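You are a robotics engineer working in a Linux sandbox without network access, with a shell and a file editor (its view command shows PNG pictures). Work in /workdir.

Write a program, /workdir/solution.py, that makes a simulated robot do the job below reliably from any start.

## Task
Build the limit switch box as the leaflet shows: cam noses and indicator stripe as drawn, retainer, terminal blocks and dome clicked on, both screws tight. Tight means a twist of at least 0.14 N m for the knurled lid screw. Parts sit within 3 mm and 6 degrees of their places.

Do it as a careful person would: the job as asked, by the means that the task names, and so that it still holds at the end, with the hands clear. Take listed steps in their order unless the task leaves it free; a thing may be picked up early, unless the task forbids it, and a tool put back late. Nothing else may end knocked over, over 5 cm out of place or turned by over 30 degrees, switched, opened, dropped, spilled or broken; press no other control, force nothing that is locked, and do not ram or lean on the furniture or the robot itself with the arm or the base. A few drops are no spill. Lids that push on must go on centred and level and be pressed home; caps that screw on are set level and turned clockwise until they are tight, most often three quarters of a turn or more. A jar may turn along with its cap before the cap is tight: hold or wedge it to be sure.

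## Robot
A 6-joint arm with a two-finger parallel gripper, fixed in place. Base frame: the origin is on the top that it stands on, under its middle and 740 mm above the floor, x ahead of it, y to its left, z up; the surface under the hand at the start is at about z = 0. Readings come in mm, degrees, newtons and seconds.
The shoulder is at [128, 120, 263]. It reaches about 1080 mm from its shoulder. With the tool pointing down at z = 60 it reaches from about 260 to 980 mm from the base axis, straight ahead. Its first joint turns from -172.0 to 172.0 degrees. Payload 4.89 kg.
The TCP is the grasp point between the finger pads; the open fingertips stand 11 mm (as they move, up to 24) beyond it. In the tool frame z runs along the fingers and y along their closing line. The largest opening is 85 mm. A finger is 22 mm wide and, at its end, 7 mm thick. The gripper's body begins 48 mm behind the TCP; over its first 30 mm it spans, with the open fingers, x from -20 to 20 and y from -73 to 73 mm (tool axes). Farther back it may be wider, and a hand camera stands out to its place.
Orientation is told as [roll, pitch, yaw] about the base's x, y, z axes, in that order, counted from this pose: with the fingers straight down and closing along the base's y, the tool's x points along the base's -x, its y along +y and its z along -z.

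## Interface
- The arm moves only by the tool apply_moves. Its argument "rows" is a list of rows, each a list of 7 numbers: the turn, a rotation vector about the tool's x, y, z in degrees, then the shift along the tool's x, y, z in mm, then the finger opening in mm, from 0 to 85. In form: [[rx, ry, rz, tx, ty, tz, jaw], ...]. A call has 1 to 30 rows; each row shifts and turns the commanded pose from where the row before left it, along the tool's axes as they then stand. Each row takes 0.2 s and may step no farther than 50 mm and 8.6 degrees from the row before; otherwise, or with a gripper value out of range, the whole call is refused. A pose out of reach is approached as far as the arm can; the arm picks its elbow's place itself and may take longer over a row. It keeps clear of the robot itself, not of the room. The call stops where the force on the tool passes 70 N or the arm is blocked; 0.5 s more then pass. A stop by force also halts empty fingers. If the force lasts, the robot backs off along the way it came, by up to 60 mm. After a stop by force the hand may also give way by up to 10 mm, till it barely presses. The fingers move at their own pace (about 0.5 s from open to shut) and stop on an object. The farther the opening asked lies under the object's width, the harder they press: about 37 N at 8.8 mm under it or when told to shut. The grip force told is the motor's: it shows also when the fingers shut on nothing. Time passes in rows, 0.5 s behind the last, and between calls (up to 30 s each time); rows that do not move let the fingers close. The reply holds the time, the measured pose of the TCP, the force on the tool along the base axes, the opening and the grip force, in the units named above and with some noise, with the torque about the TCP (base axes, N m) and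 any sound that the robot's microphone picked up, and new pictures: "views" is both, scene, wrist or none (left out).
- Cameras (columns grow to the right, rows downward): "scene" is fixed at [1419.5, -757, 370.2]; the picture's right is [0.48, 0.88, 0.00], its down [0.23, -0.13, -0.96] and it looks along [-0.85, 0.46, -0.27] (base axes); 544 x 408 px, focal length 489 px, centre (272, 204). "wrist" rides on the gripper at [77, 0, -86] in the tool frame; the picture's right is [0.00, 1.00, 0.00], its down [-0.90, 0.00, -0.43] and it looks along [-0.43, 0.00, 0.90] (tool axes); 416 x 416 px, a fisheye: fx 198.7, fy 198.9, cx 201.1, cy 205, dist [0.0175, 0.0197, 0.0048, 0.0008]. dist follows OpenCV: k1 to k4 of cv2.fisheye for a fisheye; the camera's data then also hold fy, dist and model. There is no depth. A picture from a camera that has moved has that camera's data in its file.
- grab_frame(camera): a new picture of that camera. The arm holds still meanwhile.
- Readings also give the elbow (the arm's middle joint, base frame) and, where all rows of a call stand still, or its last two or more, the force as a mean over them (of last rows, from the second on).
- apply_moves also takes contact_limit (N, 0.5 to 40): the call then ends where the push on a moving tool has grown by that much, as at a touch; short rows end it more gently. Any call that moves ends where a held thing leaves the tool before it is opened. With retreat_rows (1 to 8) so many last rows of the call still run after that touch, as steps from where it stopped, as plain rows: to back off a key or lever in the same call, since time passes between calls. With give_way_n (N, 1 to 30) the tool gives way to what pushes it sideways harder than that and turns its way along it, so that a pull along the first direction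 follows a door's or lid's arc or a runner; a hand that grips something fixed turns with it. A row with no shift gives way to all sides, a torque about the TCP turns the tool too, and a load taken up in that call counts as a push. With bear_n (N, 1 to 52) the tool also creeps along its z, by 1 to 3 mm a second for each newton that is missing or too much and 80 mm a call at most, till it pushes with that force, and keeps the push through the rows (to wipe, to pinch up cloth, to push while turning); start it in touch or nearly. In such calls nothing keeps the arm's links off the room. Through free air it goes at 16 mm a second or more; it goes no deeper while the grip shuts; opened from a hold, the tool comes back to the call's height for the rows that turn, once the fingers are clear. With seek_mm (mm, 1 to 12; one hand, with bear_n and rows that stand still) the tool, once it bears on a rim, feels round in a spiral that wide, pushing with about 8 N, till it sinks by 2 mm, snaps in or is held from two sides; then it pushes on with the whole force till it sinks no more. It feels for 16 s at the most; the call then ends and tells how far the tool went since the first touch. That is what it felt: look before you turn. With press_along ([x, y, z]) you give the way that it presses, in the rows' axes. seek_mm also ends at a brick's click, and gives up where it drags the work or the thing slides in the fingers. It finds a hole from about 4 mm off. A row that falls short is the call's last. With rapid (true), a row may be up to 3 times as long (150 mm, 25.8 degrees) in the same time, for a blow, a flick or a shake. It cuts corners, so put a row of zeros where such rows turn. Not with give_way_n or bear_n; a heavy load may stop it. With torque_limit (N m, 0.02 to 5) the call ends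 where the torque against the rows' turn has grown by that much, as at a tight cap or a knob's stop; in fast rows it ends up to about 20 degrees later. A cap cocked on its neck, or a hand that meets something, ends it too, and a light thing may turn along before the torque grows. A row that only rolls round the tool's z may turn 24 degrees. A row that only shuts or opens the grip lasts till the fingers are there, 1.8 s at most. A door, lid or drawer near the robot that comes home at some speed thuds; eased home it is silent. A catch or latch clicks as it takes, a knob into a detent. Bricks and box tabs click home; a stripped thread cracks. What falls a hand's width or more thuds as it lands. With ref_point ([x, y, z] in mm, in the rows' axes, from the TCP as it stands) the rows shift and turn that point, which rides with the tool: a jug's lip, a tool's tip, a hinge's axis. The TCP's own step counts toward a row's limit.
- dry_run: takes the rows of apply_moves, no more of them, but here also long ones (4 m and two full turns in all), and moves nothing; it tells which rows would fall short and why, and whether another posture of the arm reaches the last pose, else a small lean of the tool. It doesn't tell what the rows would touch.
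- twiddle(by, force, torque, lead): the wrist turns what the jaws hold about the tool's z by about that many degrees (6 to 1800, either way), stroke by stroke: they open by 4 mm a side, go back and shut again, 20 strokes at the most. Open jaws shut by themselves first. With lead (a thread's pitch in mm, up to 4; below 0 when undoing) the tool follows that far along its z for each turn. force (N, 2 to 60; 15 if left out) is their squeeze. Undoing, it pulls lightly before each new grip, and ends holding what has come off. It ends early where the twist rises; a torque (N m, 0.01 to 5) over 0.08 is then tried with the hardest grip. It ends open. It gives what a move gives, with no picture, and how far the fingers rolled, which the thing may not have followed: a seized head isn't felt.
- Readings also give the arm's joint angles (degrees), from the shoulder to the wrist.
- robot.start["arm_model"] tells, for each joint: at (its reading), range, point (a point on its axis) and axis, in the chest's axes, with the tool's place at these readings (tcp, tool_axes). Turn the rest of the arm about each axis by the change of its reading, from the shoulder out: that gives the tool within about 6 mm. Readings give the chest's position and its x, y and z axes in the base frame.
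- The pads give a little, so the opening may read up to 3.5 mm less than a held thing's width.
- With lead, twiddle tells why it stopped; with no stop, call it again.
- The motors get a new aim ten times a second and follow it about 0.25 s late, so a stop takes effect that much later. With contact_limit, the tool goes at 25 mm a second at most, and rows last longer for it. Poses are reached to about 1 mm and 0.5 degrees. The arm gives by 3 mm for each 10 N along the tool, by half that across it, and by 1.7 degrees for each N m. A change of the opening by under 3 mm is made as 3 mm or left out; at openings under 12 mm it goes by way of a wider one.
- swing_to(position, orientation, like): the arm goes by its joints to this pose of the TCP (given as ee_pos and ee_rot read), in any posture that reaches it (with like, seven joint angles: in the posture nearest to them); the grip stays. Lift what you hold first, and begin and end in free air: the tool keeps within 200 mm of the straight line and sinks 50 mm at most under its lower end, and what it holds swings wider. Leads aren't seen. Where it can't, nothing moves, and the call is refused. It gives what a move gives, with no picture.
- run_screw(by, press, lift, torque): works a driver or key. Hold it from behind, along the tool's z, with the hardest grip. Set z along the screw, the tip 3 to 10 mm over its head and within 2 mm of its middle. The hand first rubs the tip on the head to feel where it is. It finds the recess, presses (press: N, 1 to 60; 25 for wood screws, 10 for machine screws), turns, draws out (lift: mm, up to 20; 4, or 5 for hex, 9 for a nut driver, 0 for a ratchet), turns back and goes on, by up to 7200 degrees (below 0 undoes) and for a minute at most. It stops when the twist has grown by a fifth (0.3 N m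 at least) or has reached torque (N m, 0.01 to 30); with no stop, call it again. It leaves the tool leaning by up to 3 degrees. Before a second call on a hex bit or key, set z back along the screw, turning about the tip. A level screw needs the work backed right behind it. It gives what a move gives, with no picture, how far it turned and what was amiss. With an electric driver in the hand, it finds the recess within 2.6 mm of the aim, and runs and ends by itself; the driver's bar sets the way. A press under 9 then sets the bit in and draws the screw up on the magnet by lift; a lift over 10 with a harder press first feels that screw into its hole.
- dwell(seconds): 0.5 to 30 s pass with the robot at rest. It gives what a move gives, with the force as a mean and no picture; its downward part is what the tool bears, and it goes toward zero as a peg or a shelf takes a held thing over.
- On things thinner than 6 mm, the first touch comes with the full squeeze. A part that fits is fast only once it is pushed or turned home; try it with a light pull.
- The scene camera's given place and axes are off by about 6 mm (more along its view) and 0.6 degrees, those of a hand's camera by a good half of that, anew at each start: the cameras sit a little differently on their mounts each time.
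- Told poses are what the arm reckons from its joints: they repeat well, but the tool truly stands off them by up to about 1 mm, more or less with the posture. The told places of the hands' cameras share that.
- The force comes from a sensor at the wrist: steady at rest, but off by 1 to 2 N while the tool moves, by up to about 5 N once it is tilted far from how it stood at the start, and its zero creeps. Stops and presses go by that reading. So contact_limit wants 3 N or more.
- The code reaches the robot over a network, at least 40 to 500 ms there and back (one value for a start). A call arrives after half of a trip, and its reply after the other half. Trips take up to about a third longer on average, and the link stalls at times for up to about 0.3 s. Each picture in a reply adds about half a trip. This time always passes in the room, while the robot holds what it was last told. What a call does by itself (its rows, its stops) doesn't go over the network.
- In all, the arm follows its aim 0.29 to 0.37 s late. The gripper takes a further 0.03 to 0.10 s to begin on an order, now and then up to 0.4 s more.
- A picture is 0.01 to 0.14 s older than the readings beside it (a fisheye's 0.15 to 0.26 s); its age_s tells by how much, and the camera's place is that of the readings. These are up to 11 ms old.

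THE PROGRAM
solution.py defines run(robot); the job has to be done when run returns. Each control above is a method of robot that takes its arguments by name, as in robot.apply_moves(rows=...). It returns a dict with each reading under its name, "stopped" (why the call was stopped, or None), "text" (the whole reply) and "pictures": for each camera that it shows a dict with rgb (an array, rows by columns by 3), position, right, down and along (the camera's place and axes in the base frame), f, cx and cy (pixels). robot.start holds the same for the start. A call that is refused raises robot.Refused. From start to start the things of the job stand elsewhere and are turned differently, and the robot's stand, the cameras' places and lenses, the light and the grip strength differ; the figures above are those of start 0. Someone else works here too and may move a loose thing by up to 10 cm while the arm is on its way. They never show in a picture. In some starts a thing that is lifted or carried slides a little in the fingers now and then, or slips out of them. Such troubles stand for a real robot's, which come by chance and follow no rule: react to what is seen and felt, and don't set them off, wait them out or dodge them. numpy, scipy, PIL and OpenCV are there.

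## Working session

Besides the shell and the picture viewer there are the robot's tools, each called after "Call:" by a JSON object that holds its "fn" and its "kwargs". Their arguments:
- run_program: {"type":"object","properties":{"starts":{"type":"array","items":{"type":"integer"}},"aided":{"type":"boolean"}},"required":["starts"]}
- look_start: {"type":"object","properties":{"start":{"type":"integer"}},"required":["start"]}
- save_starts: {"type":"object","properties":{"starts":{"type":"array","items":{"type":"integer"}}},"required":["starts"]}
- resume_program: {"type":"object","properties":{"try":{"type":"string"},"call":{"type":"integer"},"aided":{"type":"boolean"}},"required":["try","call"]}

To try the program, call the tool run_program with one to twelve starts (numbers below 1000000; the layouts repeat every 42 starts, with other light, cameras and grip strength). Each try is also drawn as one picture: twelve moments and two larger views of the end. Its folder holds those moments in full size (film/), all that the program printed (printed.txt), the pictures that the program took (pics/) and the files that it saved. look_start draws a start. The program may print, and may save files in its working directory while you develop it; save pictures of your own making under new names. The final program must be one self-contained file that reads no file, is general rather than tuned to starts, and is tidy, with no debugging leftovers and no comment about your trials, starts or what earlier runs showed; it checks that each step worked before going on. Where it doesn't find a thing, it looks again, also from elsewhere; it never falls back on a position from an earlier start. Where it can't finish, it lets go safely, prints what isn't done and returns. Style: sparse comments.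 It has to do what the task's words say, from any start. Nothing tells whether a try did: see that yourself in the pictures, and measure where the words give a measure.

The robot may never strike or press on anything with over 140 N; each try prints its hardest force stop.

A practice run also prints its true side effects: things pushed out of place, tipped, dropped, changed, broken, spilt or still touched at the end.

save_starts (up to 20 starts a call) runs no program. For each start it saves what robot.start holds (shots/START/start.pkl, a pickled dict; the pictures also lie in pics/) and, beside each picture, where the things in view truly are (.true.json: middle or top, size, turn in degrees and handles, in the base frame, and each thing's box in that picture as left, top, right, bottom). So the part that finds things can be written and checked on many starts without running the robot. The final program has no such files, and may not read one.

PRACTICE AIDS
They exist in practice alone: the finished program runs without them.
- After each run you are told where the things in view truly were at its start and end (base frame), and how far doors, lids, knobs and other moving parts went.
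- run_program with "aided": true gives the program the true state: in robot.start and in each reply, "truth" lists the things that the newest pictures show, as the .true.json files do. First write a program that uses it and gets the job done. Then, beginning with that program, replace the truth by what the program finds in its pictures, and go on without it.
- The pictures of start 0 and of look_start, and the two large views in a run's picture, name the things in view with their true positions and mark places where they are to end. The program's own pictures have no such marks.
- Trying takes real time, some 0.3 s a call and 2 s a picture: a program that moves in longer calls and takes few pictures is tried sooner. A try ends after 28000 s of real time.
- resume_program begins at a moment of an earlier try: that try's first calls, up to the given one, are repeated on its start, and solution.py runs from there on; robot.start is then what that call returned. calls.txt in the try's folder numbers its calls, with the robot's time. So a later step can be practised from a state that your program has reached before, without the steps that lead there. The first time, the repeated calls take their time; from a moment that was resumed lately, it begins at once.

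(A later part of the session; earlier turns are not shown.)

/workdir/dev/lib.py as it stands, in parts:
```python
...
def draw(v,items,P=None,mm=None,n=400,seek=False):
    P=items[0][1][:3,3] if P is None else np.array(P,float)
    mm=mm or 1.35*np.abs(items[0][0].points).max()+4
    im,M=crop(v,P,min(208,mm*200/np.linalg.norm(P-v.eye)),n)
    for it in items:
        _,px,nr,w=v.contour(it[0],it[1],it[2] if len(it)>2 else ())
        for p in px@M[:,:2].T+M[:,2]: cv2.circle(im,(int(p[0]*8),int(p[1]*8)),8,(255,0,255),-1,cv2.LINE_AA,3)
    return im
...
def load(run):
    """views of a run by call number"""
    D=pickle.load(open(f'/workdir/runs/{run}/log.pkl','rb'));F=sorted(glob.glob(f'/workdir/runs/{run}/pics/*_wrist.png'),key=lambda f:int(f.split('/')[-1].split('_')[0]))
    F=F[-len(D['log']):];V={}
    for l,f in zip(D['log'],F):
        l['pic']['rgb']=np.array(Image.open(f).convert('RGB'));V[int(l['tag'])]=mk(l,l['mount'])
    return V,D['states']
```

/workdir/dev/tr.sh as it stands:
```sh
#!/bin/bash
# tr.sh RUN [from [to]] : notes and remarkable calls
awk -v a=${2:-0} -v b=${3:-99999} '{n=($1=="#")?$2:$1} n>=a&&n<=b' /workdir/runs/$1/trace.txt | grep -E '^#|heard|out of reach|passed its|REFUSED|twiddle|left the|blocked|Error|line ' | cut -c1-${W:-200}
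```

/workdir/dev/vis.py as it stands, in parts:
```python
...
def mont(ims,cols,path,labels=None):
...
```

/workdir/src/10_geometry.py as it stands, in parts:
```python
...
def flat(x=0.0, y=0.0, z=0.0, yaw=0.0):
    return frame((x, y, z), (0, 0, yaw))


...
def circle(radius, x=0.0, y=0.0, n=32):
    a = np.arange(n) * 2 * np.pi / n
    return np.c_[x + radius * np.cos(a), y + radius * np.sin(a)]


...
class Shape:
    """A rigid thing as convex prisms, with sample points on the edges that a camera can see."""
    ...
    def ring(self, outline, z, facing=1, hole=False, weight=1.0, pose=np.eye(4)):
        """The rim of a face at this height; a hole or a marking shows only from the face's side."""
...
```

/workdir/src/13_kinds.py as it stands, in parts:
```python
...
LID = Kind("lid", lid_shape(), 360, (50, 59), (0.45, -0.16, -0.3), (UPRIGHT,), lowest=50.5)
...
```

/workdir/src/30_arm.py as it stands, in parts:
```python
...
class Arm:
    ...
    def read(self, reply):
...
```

```bash
cd /workdir && dev/tr.sh 018_start9
```

```text
# 46 examine [752.5 367.5  12. ] {bush:(0.7 0.7), yellow t:(0.22 0.22), indicato:(0.2 0.2)}
# 46 found bush [749.9 365.5  -0.7] -3 0 0.7
# 46 fitting 0 0 0 35
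# 48 pre 0.71 0.7 [-0.2 -0.3  0.2]
# 51 closed 21.3 21.1 37.9
# 52 held 0.6 [ 0.1 -0.2 -0. ] [-0. -0. -0.]
# 55 firm 0.5 [0.  0.1 0. ] [0. 0. 0.]
# 55 loose 0.5 [ 0.1  0.1 -0. ] [ 0.  -0.1  0. ]
# 55 drift 0.75 [ 0.2 -0.1  0.1] -0.03
# 57 gap 8.2 [ 0.5 -0.1]
# 58 press 18 4.4 False
# 65 inspect bush 0.71 [ 0.5 -0.7  4.6] [-0.4 -0.1 -0. ]
# 68 press 18 4.9 False
# 69 press 30 0.3 False
# 70 press 42 0.2 False
# 71 press 52 0.2 False
# 77 inspect bush 0.7 [ 0.7 -1.  -0.6] [-0.5 -0.2 -0. ]
# 77 CHECKPOINT 1 t 157.5 real 66 cpu 7
# 81 examine [616.4 252.3  50.4] {shaft:(0.61 0.61)}
# 81 found shaft [615.1 254.5   3.3] 44 0 0.61
# 81 fitting 0 0 0 23
# 83 pre 0.46 0.61 [ 0.2 -0.5  0. ]
# 86 closed 9.0 8.8 38.3
# 87 held 0.32 [-0.1 -0.1 -0. ] [-0.   0.  -0.1]
# 90 firm 0.31 [-0.  0. -0.] [-0.  0.  0.]
# 90 loose 0.35 [-2.   0.1 -0. ] [-0.  0. -0.]
# 90 drift 0.84 [ 0.1  0.  -0.1] 0.05
# 92 gap -0.9 [0.1 0.2]
# 93 press 8 -1.0 False
# 100 inspect shaft 0.44 [ 0.4 -0.3 -0.9] [ 0.1 -0.1 -0.5]
# 100 CHECKPOINT 2 t 196.6 real 95 cpu 9
# 104 examine [821.2 293.8  12. ] {red cam:(0.85 0.83)}
# 104 found red cam [823.3 294.3  -0.7] -179 0 0.85
# 104 fitting 1 0 0 37
# 106 pre 0.73 0.85 [ 0.1 -0.7 -0.1]
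# 109 closed 22.8 22.9 38.0
# 110 held 0.61 [ 0.  -0.5  0. ] [-0.  -0.   0.8]
# 113 firm 0.55 [-0.  0.  0.] [0. 0. 0.]
# 113 loose 0.57 [-0.1  0.   0.1] [ 0.   0.8 -0. ]
# 113 drift 0.74 [ 0.1 -0.1  0.4] 0.02
# 115 gap -0.5 [0.8 0.1]
# 116 press 8 -0.5 False
# 123 inspect red cam 0.6 [-0.5  0.8  0.1] [0.2 0.1 0.3]
# 123 CHECKPOINT 3 t 240.2 real 135 cpu 12
# 127 examine [953.8 122.5  12. ] {spacer:(0.69 0.69), microswi:(0.21 0.21)}
# 127 found spacer [954.3 123.9  -0.5] 4 0 0.69
# 127 fitting 0 0 0 35
# 129 pre 0.73 0.69 [-0.  -0.4  0.1]
# 132 closed 20.9 21.1 37.7
# 133 held 0.62 [ 0.1 -0.3 -0. ] [-0.  -0.   0.1]
# 136 firm 0.58 [-0.   0.1 -0. ] [-0. -0.  0.]
# 136 loose 0.58 [-0.1  0.1 -0. ] [-0.  -0.6  0.1]
# 136 drift 0.71 [-0.2 -0.2  0.2] -0.02
# 138 gap 0.2 [-0.  -0.7]
# 139 press 8 0.1 False
# 146 inspect spacer 0.57 [-0.6  0.4  1. ] [-0.1 -0.3 -0. ]
# 146 CHECKPOINT 4 t 287.8 real 181 cpu 17
# 150 examine [715.   51.2  12. ] {green ca:(0.69 0.69)}
# 150 found green cam [716.7  49.6  -1.1] 153 0 0.69
# 150 fitting 1 0 0 37
# 152 pre 0.69 0.69 [-0.1  0.1 -0. ]
# 155 closed 22.8 22.9 38.1
# 156 held 0.55 [-0.3 -0.3  0. ] [-0.   0.   1.7]
# 159 firm 0.5 [ 0. -0.  0.] [-0.   0.   0.2]
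# 159 loose 0.52 [ 0.1 -0.   0.1] [-0.   1.   0.4]
# 159 drift 0.77 [ 0.1  0.2 -0.1] 0.02
# 161 gap -0.3 [-0.1 -0.1]
# 162 press 8 -0.7 False
# 169 inspect green cam 0.67 [1.1 0.3 1. ] [-0.2 -0.3 -1.4]
# 169 CHECKPOINT 5 t 332.0 real 226 cpu 20
# 173 examine [452.5 -27.5  12. ] {spacer:(0.22 0.22), microswi:(0.48 0.48)}
# 173 found microswitch [453.  -27.7  -0.8] -130 0 0.48
# 173 fitting 4 0 0 48
# 175 pre 0.6 0.48 [ 0.1 -0.  -0.2]
# 178 closed 33.9 34.1 37.2
# 179 held 0.53 [ 0.  -0.1  0. ] [-0.   0.  -0.1]
# 182 firm 0.47 [0. 0. 0.] [-0. -0. -0.]
# 182 loose 0.47 [-0.  0.  0.] [-0.  -0.3 -0.1]
# 182 drift 0.82 [-0.3  0.2  0.4] -0.04
# 184 gap -1.1 [-0.2 -0. ]
# 185 press 8 -1.1 False
# 193 inspect microswitch 0.45 [ 0.5 -0.1  1.4] [-0.4 -0.5  0.6]
# 193 CHECKPOINT 6 t 382.2 real 270 cpu 27
# 197 examine [ 612.5 -118.8   12. ] {shaft:(0.18 0.18), insulato:(0.74 0.74), lid scre:(0.21 0.21), dome:(0.14 0.14)}
# 197 found insulator [ 613.8 -119.4   -0.4] 76 0 0.74
# 197 fitting 4 0 0 48
# 199 pre 0.89 0.74 [-0.1  0.3  0. ]
# 202 closed 33.9 34.1 37.3
# 203 held 0.7 [-0.3 -0.2  0. ] [-0.  -0.   0.6]
# 206 firm 0.74 [-0.  -0.1  0. ] [0. 0. 0.]
# 206 loose 0.75 [-0.  -0.1  0. ] [0.  0.1 0. ]
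# 206 drift 0.71 [ 0.  -0.3  0. ] 0.04
# 208 gap 22.7 [-0.1  0.1]
# 211 gap -0.0 [ 0.6 -0.1]
# 212 press 8 -0.0 False
# 219 inspect insulator 0.8 [ 0.2 -0.5  0.8] [ 0.1 -0.2  0.4]
# 219 CHECKPOINT 7 t 442.7 real 336 cpu 35
# 223 examine [ 225.  -296.2   12. ] {microswi:(0.53 0.53)}
# 223 found microswitch [ 224.6 -299.8   -0.8] 110 0 0.53
# 223 fitting 1 0 0 48
# 225 pre 0.6 0.53 [-0.2  0.1 -0.2]
# 228 closed 33.9 34.1 37.6
# 229 held 0.55 [-0.2  0.1 -0. ] [-0.  -0.   0.2]
# 232 firm 0.47 [-0.  0. -0.] [ 0.  -0.  -0.2]
# 232 loose 0.47 [-0.  0. -0.] [ 0.  -0.7 -0.4]
# 232 drift 0.85 [-0.2  0.1  0.2] -0.03
# 234 gap -0.6 [ 0.6 -0.5]
# 235 press 8 -0.6 False
# 242 inspect microswitch 0.44 [ 0.4 -0.7 -0.1] [-0.4 -0.1  0.5]
# 242 CHECKPOINT 8 t 486.6 real 387 cpu 40
# 246 examine [ 376.2 -257.5   12. ] {red cam:(0.32 0.31), retainer:(0.6 0.6)}
# 246 found retainer [ 375.6 -257.3   -0.8] 64 0 0.6
# 246 fitting 2 0 0 28
# 248 pre 0.77 0.6 [ 0.4 -0.1 -0.1]
# 251 closed 14.0 14.1 37.8
# 252 held 0.64 [-0.1 -0.1  0. ] [ 0.  -0.   0.2]
# 255 firm 0.62 [ 0. -0.  0.] [ 0.   0.  -0.4]
# 255 loose 0.62 [ 0. -0.  0.] [ 0.   0.2 -0.5]
# 255 drift 0.79 [-0.  -0.3  0.1] 0.04
# 257 gap 1.8 [0.2 0. ]
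# 258 press 18 1.6 False
# 265 inspect retainer 0.77 [-0.1 -0.5  1.3] [ 0.8  0.5 -0.2]
# 268 press 18 1.8 False
269 apply_m {bear_n:30, n:8, j:0} t=542.9 p=[551.0, 28.5, 98.1] r=[0.0, 0.2, -45.5] F=[-8.38, 1.54, 27.78] T=[0.03, 0.15, 0.03] o=0.0 g=28.1 heard: snap
# 269 press 30 0.7 True
# 275 inspect retainer 0.8 [-0.  -0.3  0.8] [ 0.   0.8 -0.1]
# 275 CHECKPOINT 9 t 553.1 real 444 cpu 46
# 279 examine [850. 110.  12.] {blue ter:(0.54 0.54)}
# 279 found blue terminal block [855.3 100.8   7. ] -155 90 0.54
# 279 staging 58 -24 58 38
# 281 pre 0.66 0.54 [ 0.7 -0.5 -0.5]
# 284 closed 24.0 24.0 38.2
# 293 examine [777.8 -29.4  11.7] {blue ter:(0.63 0.63)}
# 293 found blue terminal block [777.6 -32.   -0.5] -10 0 0.63
# 293 fitting 0 0 0 29
# 295 pre 0.66 0.63 [ 0.1 -0.4 -0. ]
# 298 closed 15.0 14.7 38.1
# 299 held 0.55 [ 0.1 -0.1  0. ] [-0.   0.   0.1]
# 302 firm 0.37 [0.1 0.  0. ] [-0.   0.   0.5]
# 302 loose 0.38 [ 0.7 -0.   0. ] [-0.   0.5  1. ]
# 302 drift 0.86 [0.1 0.3 0.3] -0.0
# 304 gap 1.3 [ 0.1 -0.1]
# 305 press 18 1.1 False
# 312 inspect blue terminal block 0.68 [-0.3 -0.   2.1] [0.5 0.3 0.9]
# 315 press 18 1.5 False
316 apply_m {bear_n:30, n:8, j:0} t=641.2 p=[607.1, 83.8, 71.0] r=[-0.1, 0.0, 45.2] F=[-7.33, 2.06, 28.42] T=[0.11, 0.17, 0.0] o=0.0 g=27.6 heard: snap
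# 316 press 30 0.6 True
# 322 inspect blue terminal block 0.66 [-0.1 -0.1  0.6] [0.2 0.7 1.1]
# 322 CHECKPOINT 10 t 652.3 real 519 cpu 55
# 326 examine [676.2 387.5  12. ] {yellow t:(0.64 0.6), indicato:(0.32 0.28)}
# 326 found yellow terminal block [686.8 387.3   7.1] -96 90 0.64
# 326 staging 240 0 0 36
# 328 pre 0.68 0.64 [ 0.4 -0.   0.1]
# 331 closed 22.0 22.0 37.7
# 340 examine [736.3 246.4   7.1] {yellow t:(0.66 0.66)}
# 340 found yellow terminal block [747.4 244.1   7. ] -100 90 0.66
# 340 staging 58 -24 58 38
# 342 pre 0.7 0.66 [ 0.2 -0.4 -0.2]
# 345 closed 24.0 24.0 37.7
# 355 examine [777.3 -29.4  15.8] {yellow t:(0.69 0.69)}
# 355 found yellow terminal block [778.4 -31.1  -0.4] 30 0 0.69
# 355 fitting 2 0 0 38
# 357 pre 0.74 0.69 [-0.2  0.1 -0.1]
# 360 closed 24.0 24.0 37.9
# 361 held 0.57 [-0.1  0.3  0. ] [-0.  -0.   0.8]
# 364 firm 0.51 [ 0. -0.  0.] [ 0.   0.  -0.2]
# 364 loose 0.53 [0.3 0.  0. ] [ 0.   0.6 -0.1]
# 364 drift 0.7 [-0.2  0.2  0.1] 0.02
# 366 gap 1.4 [0.6 0.4]
# 367 press 18 1.0 False
# 374 inspect yellow terminal block 0.73 [0.3 0.3 1.3] [ 0.2  0.6 -0.1]
377 apply_m {bear_n:18, n:8, j:0} t=765.1 p=[621.7, 67.3, 71.0] r=[-0.2, -0.3, -45.5] F=[-3.52, -0.34, 15.3] T=[0.08, 0.18, 0.04] o=0.0 g=28.0 heard: snap
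# 377 press 18 0.6 True
# 383 inspect yellow terminal block 0.71 [-0.1  0.4  0.2] [ 0.2  0.2 -0.1]
# 383 CHECKPOINT 11 t 775.8 real 614 cpu 69
# 387 examine [897.5  21.2  12. ] {shaft:(0.21 0.21), spacer:(0.38 0.33), microswi:(0.23 0.22), grey ter:(0.48 0.48), lid scre:(0.15 0.15)}
# 387 found grey terminal block [898.9  33.    7. ] -13 90 0.48
# 387 staging 61 40 -44 38
# 389 pre 0.73 0.48 [ 0.3 -0.1  0. ]
# 392 closed 24.0 24.0 38.2
# 401 examine [777.6 -29.1  11.5] {grey ter:(0.55 0.55)}
# 401 found grey terminal block [778.7 -27.5  -0.8] 150 0 0.55
# 401 fitting 4 0 0 38
# 403 pre 0.55 0.55 [ 0.2 -0.4 -0.1]
# 406 closed 24.0 24.0 38.3
# 407 held 0.46 [ 0.  -0.4  0. ] [ 0.  -0.  -1.3]
# 410 firm 0.42 [-0.2  0.3 -0. ] [-0.   0.   0.3]
# 410 loose 0.48 [-0.7  0.3 -0. ] [-0.   0.   1.3]
# 410 drift 0.72 [-0.2  0.2  0.2] 0.05
# 412 gap 0.9 [ 0.4 -0.5]
413 apply_m {bear_n:18, n:8, j:0} t=847.2 p=[591.0, 98.4, 62.3] r=[0.5, 0.2, -46.0] F=[-2.12, 1.19, 16.04] T=[0.01, 0.21, 0.03] o=24.0 g=37.8 heard: snap
# 413 press 18 -0.2 True
# 421 inspect grey terminal block 0.58 [-0.1  0.   0.5] [ 0.2  0.2 -0.6]
# 421 CHECKPOINT 12 t 860.9 real 684 cpu 86
# 425 examine [477.5 127.4  28. ] {lid:(0.81 0.81)}
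# 425 found lid [477.9 127.1  -1.2] -147 0 0.81
# 425 fitting 0 0 0 49
# 427 pre 0.81 0.81 [-0.1  0.1  0.2]
# 430 closed 35.2 46.9 37.7
# 439 examine [ 480.9 -197.7   28.3] {lid:(0.77 0.77)}
# 439 found lid [ 481.  -197.5   -1. ] 172 0 0.77
# 439 fitting 0 0 0 49
# 441 pre 0.81 0.77 [-0.1 -0.3 -0.1]
# 444 closed 35.1 47.5 37.7
# 446 MISHAP the fingers did not close on the lid
# 450 examine [ 481.  -197.5   28.5] {lid:(0.8 0.8)}
# 450 found lid [ 480.8 -197.8   -0.9] 172 0 0.8
# 450 fitting 0 0 0 49
# 452 pre 0.83 0.8 [-0.2  0.  -0.1]
# 455 closed 35.1 47.5 37.8
# 457 MISHAP the fingers did not close on the lid
# 461 examine [ 480.8 -197.8   28.6] {lid:(0.8 0.8)}
# 461 found lid [ 480.8 -197.8   -1. ] 172 0 0.8
# 461 fitting 0 0 0 49
# 463 pre 0.84 0.8 [-0.1 -0.4 -0.1]
# 466 closed 35.1 47.5 37.9
# 468 MISHAP the fingers did not close on the lid
# 472 examine [ 480.8 -197.8   28.5] {lid:(0.81 0.81)}
# 472 found lid [ 480.4 -198.3   -1. ] 172 0 0.81
# 472 fitting 0 0 0 49
# 474 pre 0.83 0.81 [-0.1 -0.1  0. ]
# 477 closed 35.1 47.5 37.5
# 479 MISHAP the fingers did not close on the lid
# 483 examine [ 480.4 -198.3   28.5] {lid:(0.79 0.79)}
# 483 found lid [ 480.1 -198.4   -1. ] 172 0 0.79
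# 483 fitting 0 0 0 49
# 485 pre 0.82 0.79 [-0.  -0.4 -0.1]
# 488 closed 35.1 47.5 37.5
# 490 MISHAP the fingers did not close on the lid
# 494 examine [ 480.1 -198.4   28.5] {lid:(0.77 0.77)}
# 494 found lid [ 479.5 -199.1   -0.9] 173 0 0.77
# 494 fitting 0 0 0 49
# 496 pre 0.82 0.77 [-0.3 -0.2 -0.2]
# 499 closed 35.1 47.5 37.9
# 501 MISHAP the fingers did not close on the lid
# 505 examine [ 479.5 -199.1   28.6] {lid:(0.8 0.8)}
# 505 found lid [ 479.1 -199.    -1.1] 172 0 0.8
# 505 fitting 0 0 0 49
# 507 pre 0.82 0.8 [ 0.  -0.5 -0. ]
# 510 closed 35.1 47.5 37.5
# 512 MISHAP the fingers did not close on the lid
# 516 examine [ 479.1 -199.    28.4] {lid:(0.76 0.76)}
# 516 found lid [ 479.3 -198.9   -1.1] 172 0 0.76
# 516 fitting 0 0 0 49
# 518 pre 0.82 0.76 [-0.2 -0.3  0. ]
# 521 closed 35.1 47.5 37.1
# 523 MISHAP the fingers did not close on the lid
# 528 examine [ 479.3 -198.9   28.4] {lid:(0.78 0.78)}
# 528 found lid [ 479.2 -198.7   -0.9] 172 0 0.78
# 528 fitting 0 0 0 49
# 530 pre 0.83 0.78 [-0.3 -0.3 -0.1]
# 533 closed 35.1 47.5 37.3
# 535 MISHAP the fingers did not close on the lid
# 539 examine [ 479.2 -198.7   28.6] {lid:(0.77 0.77)}
# 539 found lid [ 478.9 -199.    -0.9] 172 0 0.77
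# 539 fitting 0 0 0 49
# 541 pre 0.83 0.77 [-0.3 -0.3 -0.2]
# 544 closed 35.1 47.5 37.9
# 546 MISHAP the fingers did not close on the lid
# 550 examine [ 478.9 -199.    28.6] {lid:(0.8 0.8)}
# 550 found lid [ 478.6 -199.1   -1.1] 172 0 0.8
# 550 fitting 0 0 0 49
# 552 pre 0.83 0.8 [-0.1 -0.3  0. ]
# 555 closed 35.1 47.5 37.5
# 557 MISHAP the fingers did not close on the lid
# 561 examine [ 478.6 -199.1   28.4] {lid:(0.78 0.78)}
# 561 found lid [ 478.1 -199.6   -0.9] 172 0 0.78
# 561 fitting 0 0 0 49
# 563 pre 0.82 0.78 [-0.1 -0.3 -0.2]
# 566 closed 35.1 47.5 38.0
# 568 MISHAP the fingers did not close on the lid
```

View /workdir/runs/018_start9/film.png

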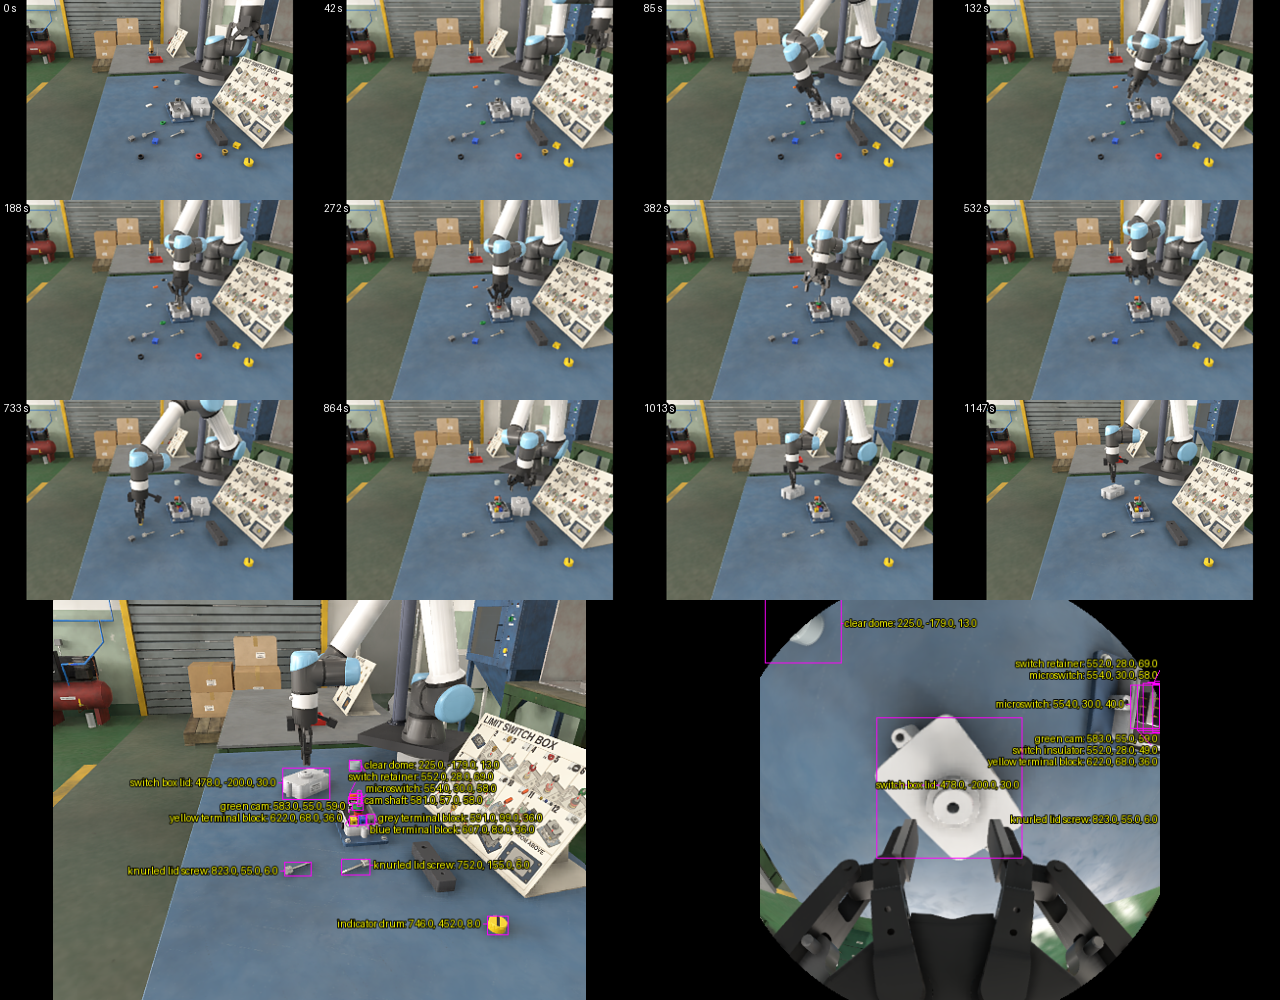

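```bash
cd /workdir && cat dev/lib.py; cat src/20_vision.py; sed -n '/^42[5-9] /p;/^43[0-9] /p' runs/018_start9/trace.txt | cut -c1-220; ls runs/018_start9/pics | tail -60 | head -30
```

```text
import glob,pickle,sys,json,time
sys.path.insert(0,'/workdir/dev')
from vis import mont,grid,plane
for _f in sorted(glob.glob('/workdir/src/*.py')): exec(compile(open(_f).read(),_f,'exec'))
def mk(l,mount):
    if 'tool' in l: T=l['tool']
    else:
        p=l['pic'];T=frame(p['position']);T[:3,:3]=Rotation.from_matrix(np.column_stack([p[k] for k in ('right','down','along')])).as_matrix();T=frame([.7,-.63,0])@T@inv(CAMERA)
    v=View(l['pic'],T,l['opening'],mount);v.tag=l['tag'];return v
def crop(v,P,half,n=400):
    c=v.project(np.array([P],float))[0];s=n/(2*half)
    M=np.array([[s,0,n/2-s*c[0]],[0,s,n/2-s*c[1]]])
    return cv2.warpAffine(v.rgb.astype(np.uint8),M,(n,n),flags=cv2.INTER_CUBIC),M
def draw(v,items,P=None,mm=None,n=400,seek=False):
    P=items[0][1][:3,3] if P is None else np.array(P,float)
    mm=mm or 1.35*np.abs(items[0][0].points).max()+4
    im,M=crop(v,P,min(208,mm*200/np.linalg.norm(P-v.eye)),n)
    for it in items:
        _,px,nr,w=v.contour(it[0],it[1],it[2] if len(it)>2 else ())
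        for p in px@M[:,:2].T+M[:,2]: cv2.circle(im,(int(p[0]*8),int(p[1]*8)),8,(255,0,255),-1,cv2.LINE_AA,3)
    return im
np.set_printoptions(suppress=True,precision=2,linewidth=170)
def note(*a): pass
def sketch(*a): pass
from PIL import Image
def load(run):
    """views of a run by call number"""
    D=pickle.load(open(f'/workdir/runs/{run}/log.pkl','rb'));F=sorted(glob.glob(f'/workdir/runs/{run}/pics/*_wrist.png'),key=lambda f:int(f.split('/')[-1].split('_')[0]))
    F=F[-len(D['log']):];V={}
    for l,f in zip(D['log'],F):
        l['pic']['rgb']=np.array(Image.open(f).convert('RGB'));V[int(l['tag'])]=mk(l,l['mount'])
    return V,D['states']


# ---------------------------------------------------------------- pictures

def sample(image, pixels):
    """The image's values at pixel places, zero outside it."""
    places = pixels.reshape(-1, 2).astype(np.float32)
    width = min(len(places), 4096)
    grid = np.resize(places, (-(-len(places) // width), width, 2))
    values = cv2.remap(image, grid, None, cv2.INTER_LINEAR).reshape(-1, *image.shape[2:])
    return values[:len(places)].reshape(pixels.shape[:-1] + image.shape[2:])


def widened(image, cells):
    return cv2.dilate(image, cv2.getStructuringElement(cv2.MORPH_ELLIPSE, (2 * cells + 1,) * 2))


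class View:
    """A fisheye picture, the hand's pose when it was taken, and the camera's true seat on its mount."""

    def __init__(self, picture, tool, opening, mount):
        self.rgb = picture["rgb"].astype(np.float32)
        self.smooth = cv2.GaussianBlur(self.rgb, (0, 0), 0.7)
        self.focal = np.array([picture["f"], picture["fy"]])
        self.centre = np.array([picture["cx"], picture["cy"]])
        self.dist = np.r_[1, picture["dist"]][::-1]
        self.tool, self.opening, self.mount = tool, opening, mount

    @property
    def pose(self):
        return self.tool @ CAMERA @ self.mount

    @property
    def eye(self):
        return self.pose[:3, 3]

    def pixels(self, local):
        radius = np.maximum(np.hypot(local[..., 0], local[..., 1]), 1e-6)
        angle = np.arctan2(radius, local[..., 2])
        scale = np.minimum(angle * np.polyval(self.dist, angle * angle), 3) / radius
        return self.centre + self.focal * local[..., :2] * scale[..., None]

    def project(self, points):
        return self.pixels(carry(inv(self.pose), points))

    def inside(self, pixels, margin=5):
        height, width = self.rgb.shape[:2]
        return ((pixels > margin).all(-1) & (pixels < [width - margin, height - margin]).all(-1)
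                & (np.linalg.norm(pixels - self.centre, axis=-1) < 1.11 * self.focal[0] - margin))

    def silhouette(self, shape, pose, margin=0):
        mask = np.zeros(self.rgb.shape[:2], np.uint8)
        for corners in shape.corners:
            low, high = np.split(corners, 2)
            points = np.vstack([corners, (low + high) / 2, (corners + np.roll(corners, 1, 0)) / 2])
            local = carry(inv(self.pose) @ pose, points)
            if local[:, 2].max() > 0:
                local[:, 2] = np.maximum(local[:, 2], 1)
                cv2.fillConvexPoly(mask, np.round(hull(self.pixels(local))).astype(np.int32), 1)
        return widened(mask, margin) > 0

    def ball(self, centre, radius):
        mask = np.zeros(self.rgb.shape[:2], np.uint8)
        local = carry(inv(self.pose), centre)
        size = self.focal[0] * np.arcsin(min(1, radius / np.linalg.norm(local)))
        return cv2.circle(mask, np.round(self.pixels(local)).astype(int).tolist(), int(size), 1, -1)

    def would_show(self, tool, points):
        """Which points a picture with the hand at this other pose would show."""
        pixels = self.pixels(carry(inv(tool @ CAMERA @ self.mount), points))
        return sample(self.clear.astype(np.float32), pixels) > 0.99

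    def clear(self):
        """The pixels that show the room and not the hand."""
        rows, columns = np.indices(self.rgb.shape[:2])
        hand = self.silhouette(hand_shape(self.opening), self.tool, 9)
        return self.inside(np.dstack([columns, rows]), 3) & ~hand & (rows < self.centre[1] + 110)

    def tensor(self):
        gx, gy = (cv2.Sobel(self.smooth, cv2.CV_32F, *d, scale=0.125) for d in ((1, 0), (0, 1)))
        xx, yy, xy = (gx * gx).sum(2), (gy * gy).sum(2), (gx * gy).sum(2)
        return np.dstack([xx - yy, 2 * xy]) / (np.sqrt((xx + yy) * (xx + yy + 15 ** 2)) + 4)[..., None]

    def contour(self, shape, pose, screens=(), behind_hand=True):
        """The model's visible edges: world points, pixels, pixel normals and weights."""
        if behind_hand:
            screens = [*screens, (hand_shape(self.opening), self.tool)]
        local, along, weight, outline = shape.edges(pose, self.eye, screens)
        points = carry(pose, local)
        pixels = self.project(points)
        step = self.project(carry(pose, local + along)) - pixels
        normals = unit(step) @ np.array([[0.0, 1.0], [-1.0, 0.0]])
        size = np.linalg.norm(step, axis=1)
        keep = self.inside(pixels) & (size > 40 / np.linalg.norm(points - self.eye, axis=1))
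        # A crease that nearly coincides with an outline can't be told from it.
        inner, outer = np.flatnonzero(keep & ~outline), np.flatnonzero(keep & outline)
        if len(inner) and len(outer):
            delta = pixels[outer][None] - pixels[inner][:, None]
            across = np.abs((delta * normals[inner][:, None]).sum(2))
            near = (across < 2.5) & ((delta ** 2).sum(2) < 9 + (shape.spacing * size[inner, None] / 2) ** 2)
            keep[inner[(near & (np.abs(normals[inner] @ normals[outer].T) > 0.9)).any(1)]] = False
        return points[keep], pixels[keep], normals[keep], weight[keep]

    def seek(self, pixels, normals, reach):
        """Offsets along the normals to the likeliest picture edges, and how plain those edges are."""
        steps = np.arange(-reach - 1, reach + 1.01, 0.5)
        line = pixels[:, None] + normals[:, None] * steps[:, None]
        side = normals[:, None, ::-1] * [1, -1]
        colours = sample(self.smooth, np.stack([line - side, line, line + side])).mean(0)
        slope = np.linalg.norm(colours[:, 2:] - colours[:, :-2], axis=2)
        mid = slope[:, 1:-1]
        peak = (mid >= slope[:, :-2]) & (mid > slope[:, 2:])
        rank = peak * np.sqrt(mid) * np.exp(-(steps[2:-2] / reach) ** 2)
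        i, row = rank.argmax(1), np.arange(len(pixels))
        a, b, c = slope[row, i], slope[row, i + 1], slope[row, i + 2]
        offset = steps[i + 2] + 0.25 * (a - c) / np.minimum(a - 2 * b + c, -1e-6)
        found = peak[row, i]
        return np.where(found, offset, 0), found * b ** 2 / (b ** 2 + 15 ** 2)

    def flow(self, points, normals, pivot):
        """How pixels move along their normals as the points shift (mm) or turn (degrees) about the pivot."""
        base = self.project(points)
        shift = np.stack([((self.project(points + 0.01 * e) - base) * normals).sum(1) for e in np.eye(3)], 1) * 100
        return np.c_[shift, np.radians(np.cross(points - pivot, shift))]

    def agreement(self, pixels, normals):
        """How strongly the picture changes across these normals, less how it changes along them."""
        field = sample(self.tensor, pixels)
        return (field[..., 0] * (normals[:, 0] ** 2 - normals[:, 1] ** 2)
                + field[..., 1] * 2 * normals[:, 0] * normals[:, 1])


def nudged(pose, step, pivot):
    return frame(pivot + step[:3], step[3:]) @ frame(-pivot) @ pose


def match_score(shape, pose, views, screens=()):
    """The share of the model's visible edges that the pictures show, from 0 to 1."""
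    total = count = 0.0
    for view in views:
        _, pixels, normals, weight = view.contour(shape, pose, screens)
        if len(pixels):
            offset, plain = view.seek(pixels, normals, 2)
            aligned = np.clip(view.agreement(pixels + normals * offset[:, None], normals) * 4, 0, 1)
            total += (weight * np.sqrt(plain) * aligned * np.exp(-(offset / 1.1) ** 2)).sum()
            count += weight.sum()
    return total / (count + 5)


def refine(shape, pose, views, spread, screens=(), reaches=(3, 2, 1.5, 1.5), axes=np.eye(3), prior=None):
    """Pulls the model onto the pictures' edges. spread: the doubt in mm and degrees about the given axes."""
    basis = np.kron(np.eye(2), axes) * spread
    prior = pose if prior is None else prior
    for reach in reaches:
        pivot = carry(pose, shape.middle)
        rows = []
        for view in views:
            points, pixels, normals, weight = view.contour(shape, pose, screens)
            if len(points):
                offset, plain = view.seek(pixels, normals, reach)
                rows.append(np.c_[view.flow(points, normals, pivot) @ basis, offset, weight * plain])
        if not rows:
            break
        gone = np.r_[pivot - carry(prior, shape.middle), turn_of(pose @ inv(prior))]
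        step = robust_step(np.vstack(rows), reach, np.linalg.pinv(basis) @ gone)
        pose = nudged(pose, basis @ step, pivot)
    return pose


def robust_step(rows, reach, gone):
    """Solves rows of [slopes, offset, weight] for a step in units of the prior's spread."""
    slopes, offset, weight = rows[:, :-2], rows[:, -2], rows[:, -1]
    step = np.zeros(slopes.shape[1])
    for _ in range(5):
        trust = weight / (1 + ((offset - slopes @ step) / (0.35 * reach)) ** 2)
        step = np.linalg.solve(slopes.T @ (slopes * trust[:, None]) + np.eye(len(step)),
                               slopes.T @ (trust * offset) - gone)
    return step


def shift_grid(radius, step, a=EX, b=EY):
    line = np.arange(-int(radius / step), int(radius / step) + 1) * step
    grid = np.array([u * a + v * b for u in line for v in line])
    return grid[np.linalg.norm(grid, axis=1) <= radius + 1e-6]


def scan(shape, poses, views, shifts, screens=(), keep=3):
    """The poses, each at its best shift, whose edges agree best with the pictures."""
    found = []
    for pose in poses:
        total, count = np.zeros(len(shifts)), 8.0
        for view in views:
            points, pixels, normals, weight = view.contour(shape, pose, screens)
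            some = slice(None, None, 1 + len(points) // 160)
            points, pixels, normals, weight = points[some], pixels[some], normals[some], weight[some]
            if len(points):
                slopes = np.stack([view.project(points + e) - pixels for e in np.eye(3)])
                total += view.agreement(pixels + np.tensordot(shifts, slopes, 1), normals) @ weight
                count += weight.sum()
        best = total.argmax()
        found.append((total[best] / count, frame(shifts[best]) @ pose))
    return [pose for _, pose in sorted(found, key=lambda item: -item[0])[:keep]]


ON_TABLE, NEAR_TABLE = np.array([3, 3, 0.5, 0, 0, 10]), np.array([3, 3, 1, 0, 0, 10])


def locate(shape, poses, views, radius, screens=(), spread=ON_TABLE, keep=3):
    """The best fit near any of the poses, and its score."""
    step = min(np.linalg.norm(view.eye - poses[0][:3, 3]) for view in views) / 160
    starts = scan(shape, poses, views, shift_grid(radius, max(step, radius / 22)), screens, keep)
    fits = [refine(shape, pose, views, spread, screens) for pose in starts]
    return max(((pose, match_score(shape, pose, views, screens)) for pose in fits), key=lambda fit: fit[1])


def calibrate_roughly(shape, pose, views):
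    """Shifts the camera's seat so that the thing stands on the table, and at one place, in all views."""
    guesses = [pose @ flat(z=z, yaw=yaw) for z in (-7, 0, 7) for yaw in (0, 180)]
    fits = [locate(shape, guesses, [view], 18, spread=np.array([3, 3, 4, 0, 0, 5])) for view in views]
    slopes = np.vstack([np.c_[np.eye(3, 2), -view.pose[:3, :3]] for view in views])
    seen = np.concatenate([fit[:3, 3] for fit, _ in fits])
    trust = np.repeat([score ** 3 for _, score in fits], 3)
    x, y, *shift = np.linalg.lstsq(slopes * trust[:, None], seen * trust, rcond=None)[0]
    views[0].mount[:3, 3] += shift
    return flat(x, y, 0, yaw_of(max(fits, key=lambda fit: fit[1])[0]))


def calibrate(shape, pose, views):
    """Finds the camera's seat on its mount together with the pose of a fixed thing seen from many sides."""
    spread = np.array([3, 3, 0.3, 0.05, 0.05, 3, 4, 4, 4, 0.4, 0.4, 0.4])
    pose, mount = calibrate_roughly(shape, pose, views), views[0].mount
    for reach in (3, 3, 2, 2, 1.5, 1.5):
        pivot, rows = carry(pose, shape.middle), []
        for view in views:
            points, pixels, normals, weight = view.contour(shape, pose)
            offset, plain = view.seek(pixels, normals, reach)
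            seat = -view.flow(points, normals, view.eye) @ np.kron(np.eye(2), view.pose[:3, :3])
            rows.append(np.c_[np.c_[view.flow(points, normals, pivot), seat] * spread, offset, weight * plain])
        gone = np.r_[0, 0, pose[2, 3], turn_of(pose @ flat(yaw=-yaw_of(pose)))[:2], 0, mount[:3, 3], turn_of(mount)]
        step = robust_step(np.vstack(rows), reach, gone / spread) * spread
        pose = nudged(pose, step[:6], pivot)
        mount[:] = mount @ frame(step[6:9], step[9:])
    return pose
425 pic 106
426 apply_m {n:8, j:49} t=871.4 p=[477.8, 127.5, 111.9] r=[-0.3, -0.2, 0.0] F=[0.32, -0.22, -0.96] T=[0.06, 0.02, 0.01] o=49.3 g=0.2 
427 pic 107
428 apply_m {n:4, j:49} t=873.1 p=[477.2, 126.8, 100.3] r=[-0.3, -0.2, 0.0] F=[0.34, -0.55, -0.54] T=[0.1, 0.01, 0.01] o=49.3 g=0.0 
429 apply_m {contact_limit:6, n:8, j:49} t=875.4 p=[478.0, 127.5, 71.8] r=[-0.3, -0.2, 0.0] F=[0.29, -0.37, -1.0] T=[0.01, 0.03, -0.01] o=49.3 g=0.1 
430 apply_m {n:3, j:0} t=876.8 p=[477.9, 127.4, 71.8] r=[-0.3, -0.2, 0.0] F=[0.1, -0.01, -0.7] T=[0.03, 0.05, 0.03] o=46.9 g=37.7 
431 apply_m {n:5, j:0} t=878.5 p=[477.3, 127.4, 101.9] r=[-0.3, -0.2, 0.0] F=[-0.26, -0.02, -4.21] T=[-0.01, -0.05, -0.02] o=46.9 g=37.6 
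432 apply_m {n:15, j:0} t=882.2 p=[480.8, -197.4, 105.5] r=[0.0, 0.0, -40.0] F=[0.86, -0.63, -3.94] T=[0.03, 0.03, 0.0] o=46.9 g=37.3 
433 apply_m {contact_limit:4, n:8, j:0} t=884.8 p=[481.1, -197.7, 71.8] r=[0.0, 0.0, -40.0] F=[-0.4, -0.9, -3.6] T=[0.1, -0.07, 0.01] o=46.9 g=37.4 stopped in row 8: touch
434 apply_m {n:3, j:57} t=886.2 p=[481.1, -197.7, 71.8] r=[0.0, 0.0, -40.0] F=[-0.08, -0.41, -1.08] T=[0.04, -0.04, 0.02] o=57.6 g=0.1 
435 apply_m {n:5, j:57} t=887.9 p=[480.7, -197.5, 117.1] r=[0.0, 0.0, -40.0] F=[0.11, -0.74, -1.04] T=[0.1, 0.0, -0.01] o=57.6 g=0.2 
436 apply_m {n:6, j:85} t=890.3 p=[508.5, -220.5, 107.1] r=[0.1, -15.2, -40.0] F=[0.35, -1.48, -0.89] T=[0.19, 0.0, 0.04] o=85.1 g=0.1 
437 pic 108
438 apply_m {n:19, j:85} t=894.8 p=[487.3, -162.9, 107.2] r=[-0.2, -14.9, 80.1] F=[0.42, -0.22, -1.13] T=[0.07, 0.01, 0.0] o=85.1 g=0.1 
439 pic 109
512_wrist.json
512_wrist.png
514_wrist.json
514_wrist.png
516_wrist.json
516_wrist.png
523_wrist.json
523_wrist.png
526_wrist.json
526_wrist.png
528_wrist.json
528_wrist.png
535_wrist.json
535_wrist.png
537_wrist.json
537_wrist.png
539_wrist.json
539_wrist.png
546_wrist.json
546_wrist.png
548_wrist.json
548_wrist.png
550_wrist.json
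550_wrist.png
558_wrist.json
558_wrist.png
560_wrist.json
560_wrist.png
562_wrist.json
562_wrist.png
```

```bash
cd /workdir && cat > /tmp/a.py <<'E'
exec(open('/workdir/dev/lib.py').read())
V,S=load('018_start9')
p1=flat(477.9,127.1,-1.2,-147);p2=flat(481,-197.5,-1,172)
ims=[]
for c,p in ((423,p1),(425,p1),(427,p1),(437,p2),(439,p2),(441,p2)):
    ims.append(draw(V[c],[(LID.shape,p)] if c in (423,437) else [(Shape().ring(circle(1),0),p)],P=p[:3,3]+[0,0,35],mm=80,n=500))
mont(ims,3,'v/a.jpg') if False else cv2.imwrite('v/a.jpg',np.vstack([np.hstack(ims[:3]),np.hstack(ims[3:])])[...,::-1])
E
python3 /tmp/a.py; cat dev/vis.py; grep -l lid shots/*/pics/*true.json 2>/dev/null | head -1; ls shots | wc -l; ls shots/0 shots/0/*
```

```text
import pickle,numpy as np,cv2
from PIL import Image
def mont(ims,cols,path,labels=None):
    h=max(i.shape[0] for i in ims);w=max(i.shape[1] for i in ims);rows=(len(ims)+cols-1)//cols
    M=np.zeros((rows*h,cols*w,3),np.uint8)
    for k,i in enumerate(ims):
        i=np.ascontiguousarray(i).copy()
        if i.ndim==2: i=np.dstack([i]*3)
        i=np.clip(i,0,255).astype(np.uint8)
        if labels: cv2.putText(i,str(labels[k]),(3,14),0,0.45,(255,255,0),1)
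        M[(k//cols)*h:(k//cols)*h+i.shape[0],(k%cols)*w:(k%cols)*w+i.shape[1]]=i
    Image.fromarray(M).save(path,quality=92) if path.endswith('jpg') else Image.fromarray(M).save(path)
def proj(c,P):
    Q=(np.asarray(P,float)-c['position'])@np.array([c['right'],c['down'],c['along']]).T
    if c.get('model')=='fisheye':
        r=np.hypot(Q[...,0],Q[...,1]);t=np.arctan2(r,Q[...,2]);k=c['dist'];t2=t*t
        td=t*(1+t2*(k[0]+t2*(k[1]+t2*(k[2]+t2*k[3]))))/np.maximum(r,1e-9)
        return np.stack([c['cx']+c['f']*td*Q[...,0],c['cy']+c['fy']*td*Q[...,1]],-1)
    return np.stack([c['cx']+c['f']*Q[...,0]/Q[...,2],c['cy']+c['f']*Q[...,1]/Q[...,2]],-1)
def plane(c,o,ex,ey,w,h,s,interp=cv2.INTER_CUBIC):
    X,Y=np.meshgrid((np.arange(int(w*s))+.5)/s-w/2,(np.arange(int(h*s))+.5)/s-h/2)
    P=np.array(o)+X[...,None]*np.array(ex)+Y[...,None]*np.array(ey)
    m=proj(c,P).astype(np.float32)
    return cv2.remap(c['rgb'],m[...,0],m[...,1],interp)
def look(c,P,w,n):
    P=np.array(P,float);d=P-c['position'];d/=np.linalg.norm(d);ex=np.cross(c['down'],d);ex/=np.linalg.norm(ex);ey=np.cross(d,ex)
    return plane(c,P,ex,-ey if False else ey,w,w,n/w)
def grid(im,w,h,s,step=10,col=(255,60,60)):
    im=im.copy();o=im.copy()
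    for v in np.arange(-(w//2//step)*step,w/2,step):
        x=int(round((v+w/2)*s-.5));cv2.line(o,(x,0),(x,im.shape[0]),col,1);cv2.putText(im,str(int(v)),(x+1,im.shape[0]-3),0,.35,(255,255,0),1)
    for v in np.arange(-(h//2//step)*step,h/2,step):
        y=int(round((h/2-v)*s-.5));cv2.line(o,(0,y),(im.shape[1],y),col,1);cv2.putText(im,str(int(v)),(1,y-1),0,.35,(255,255,0),1)
    return cv2.addWeighted(im,.72,o,.28,0)
shots/0/pics/000_scene.true.json
47
shots/0/start.pkl

shots/0:
pics
start.pkl

shots/0/pics:
000_scene.json
000_scene.png
000_scene.true.json
000_wrist.json
000_wrist.png
000_wrist.true.json
```

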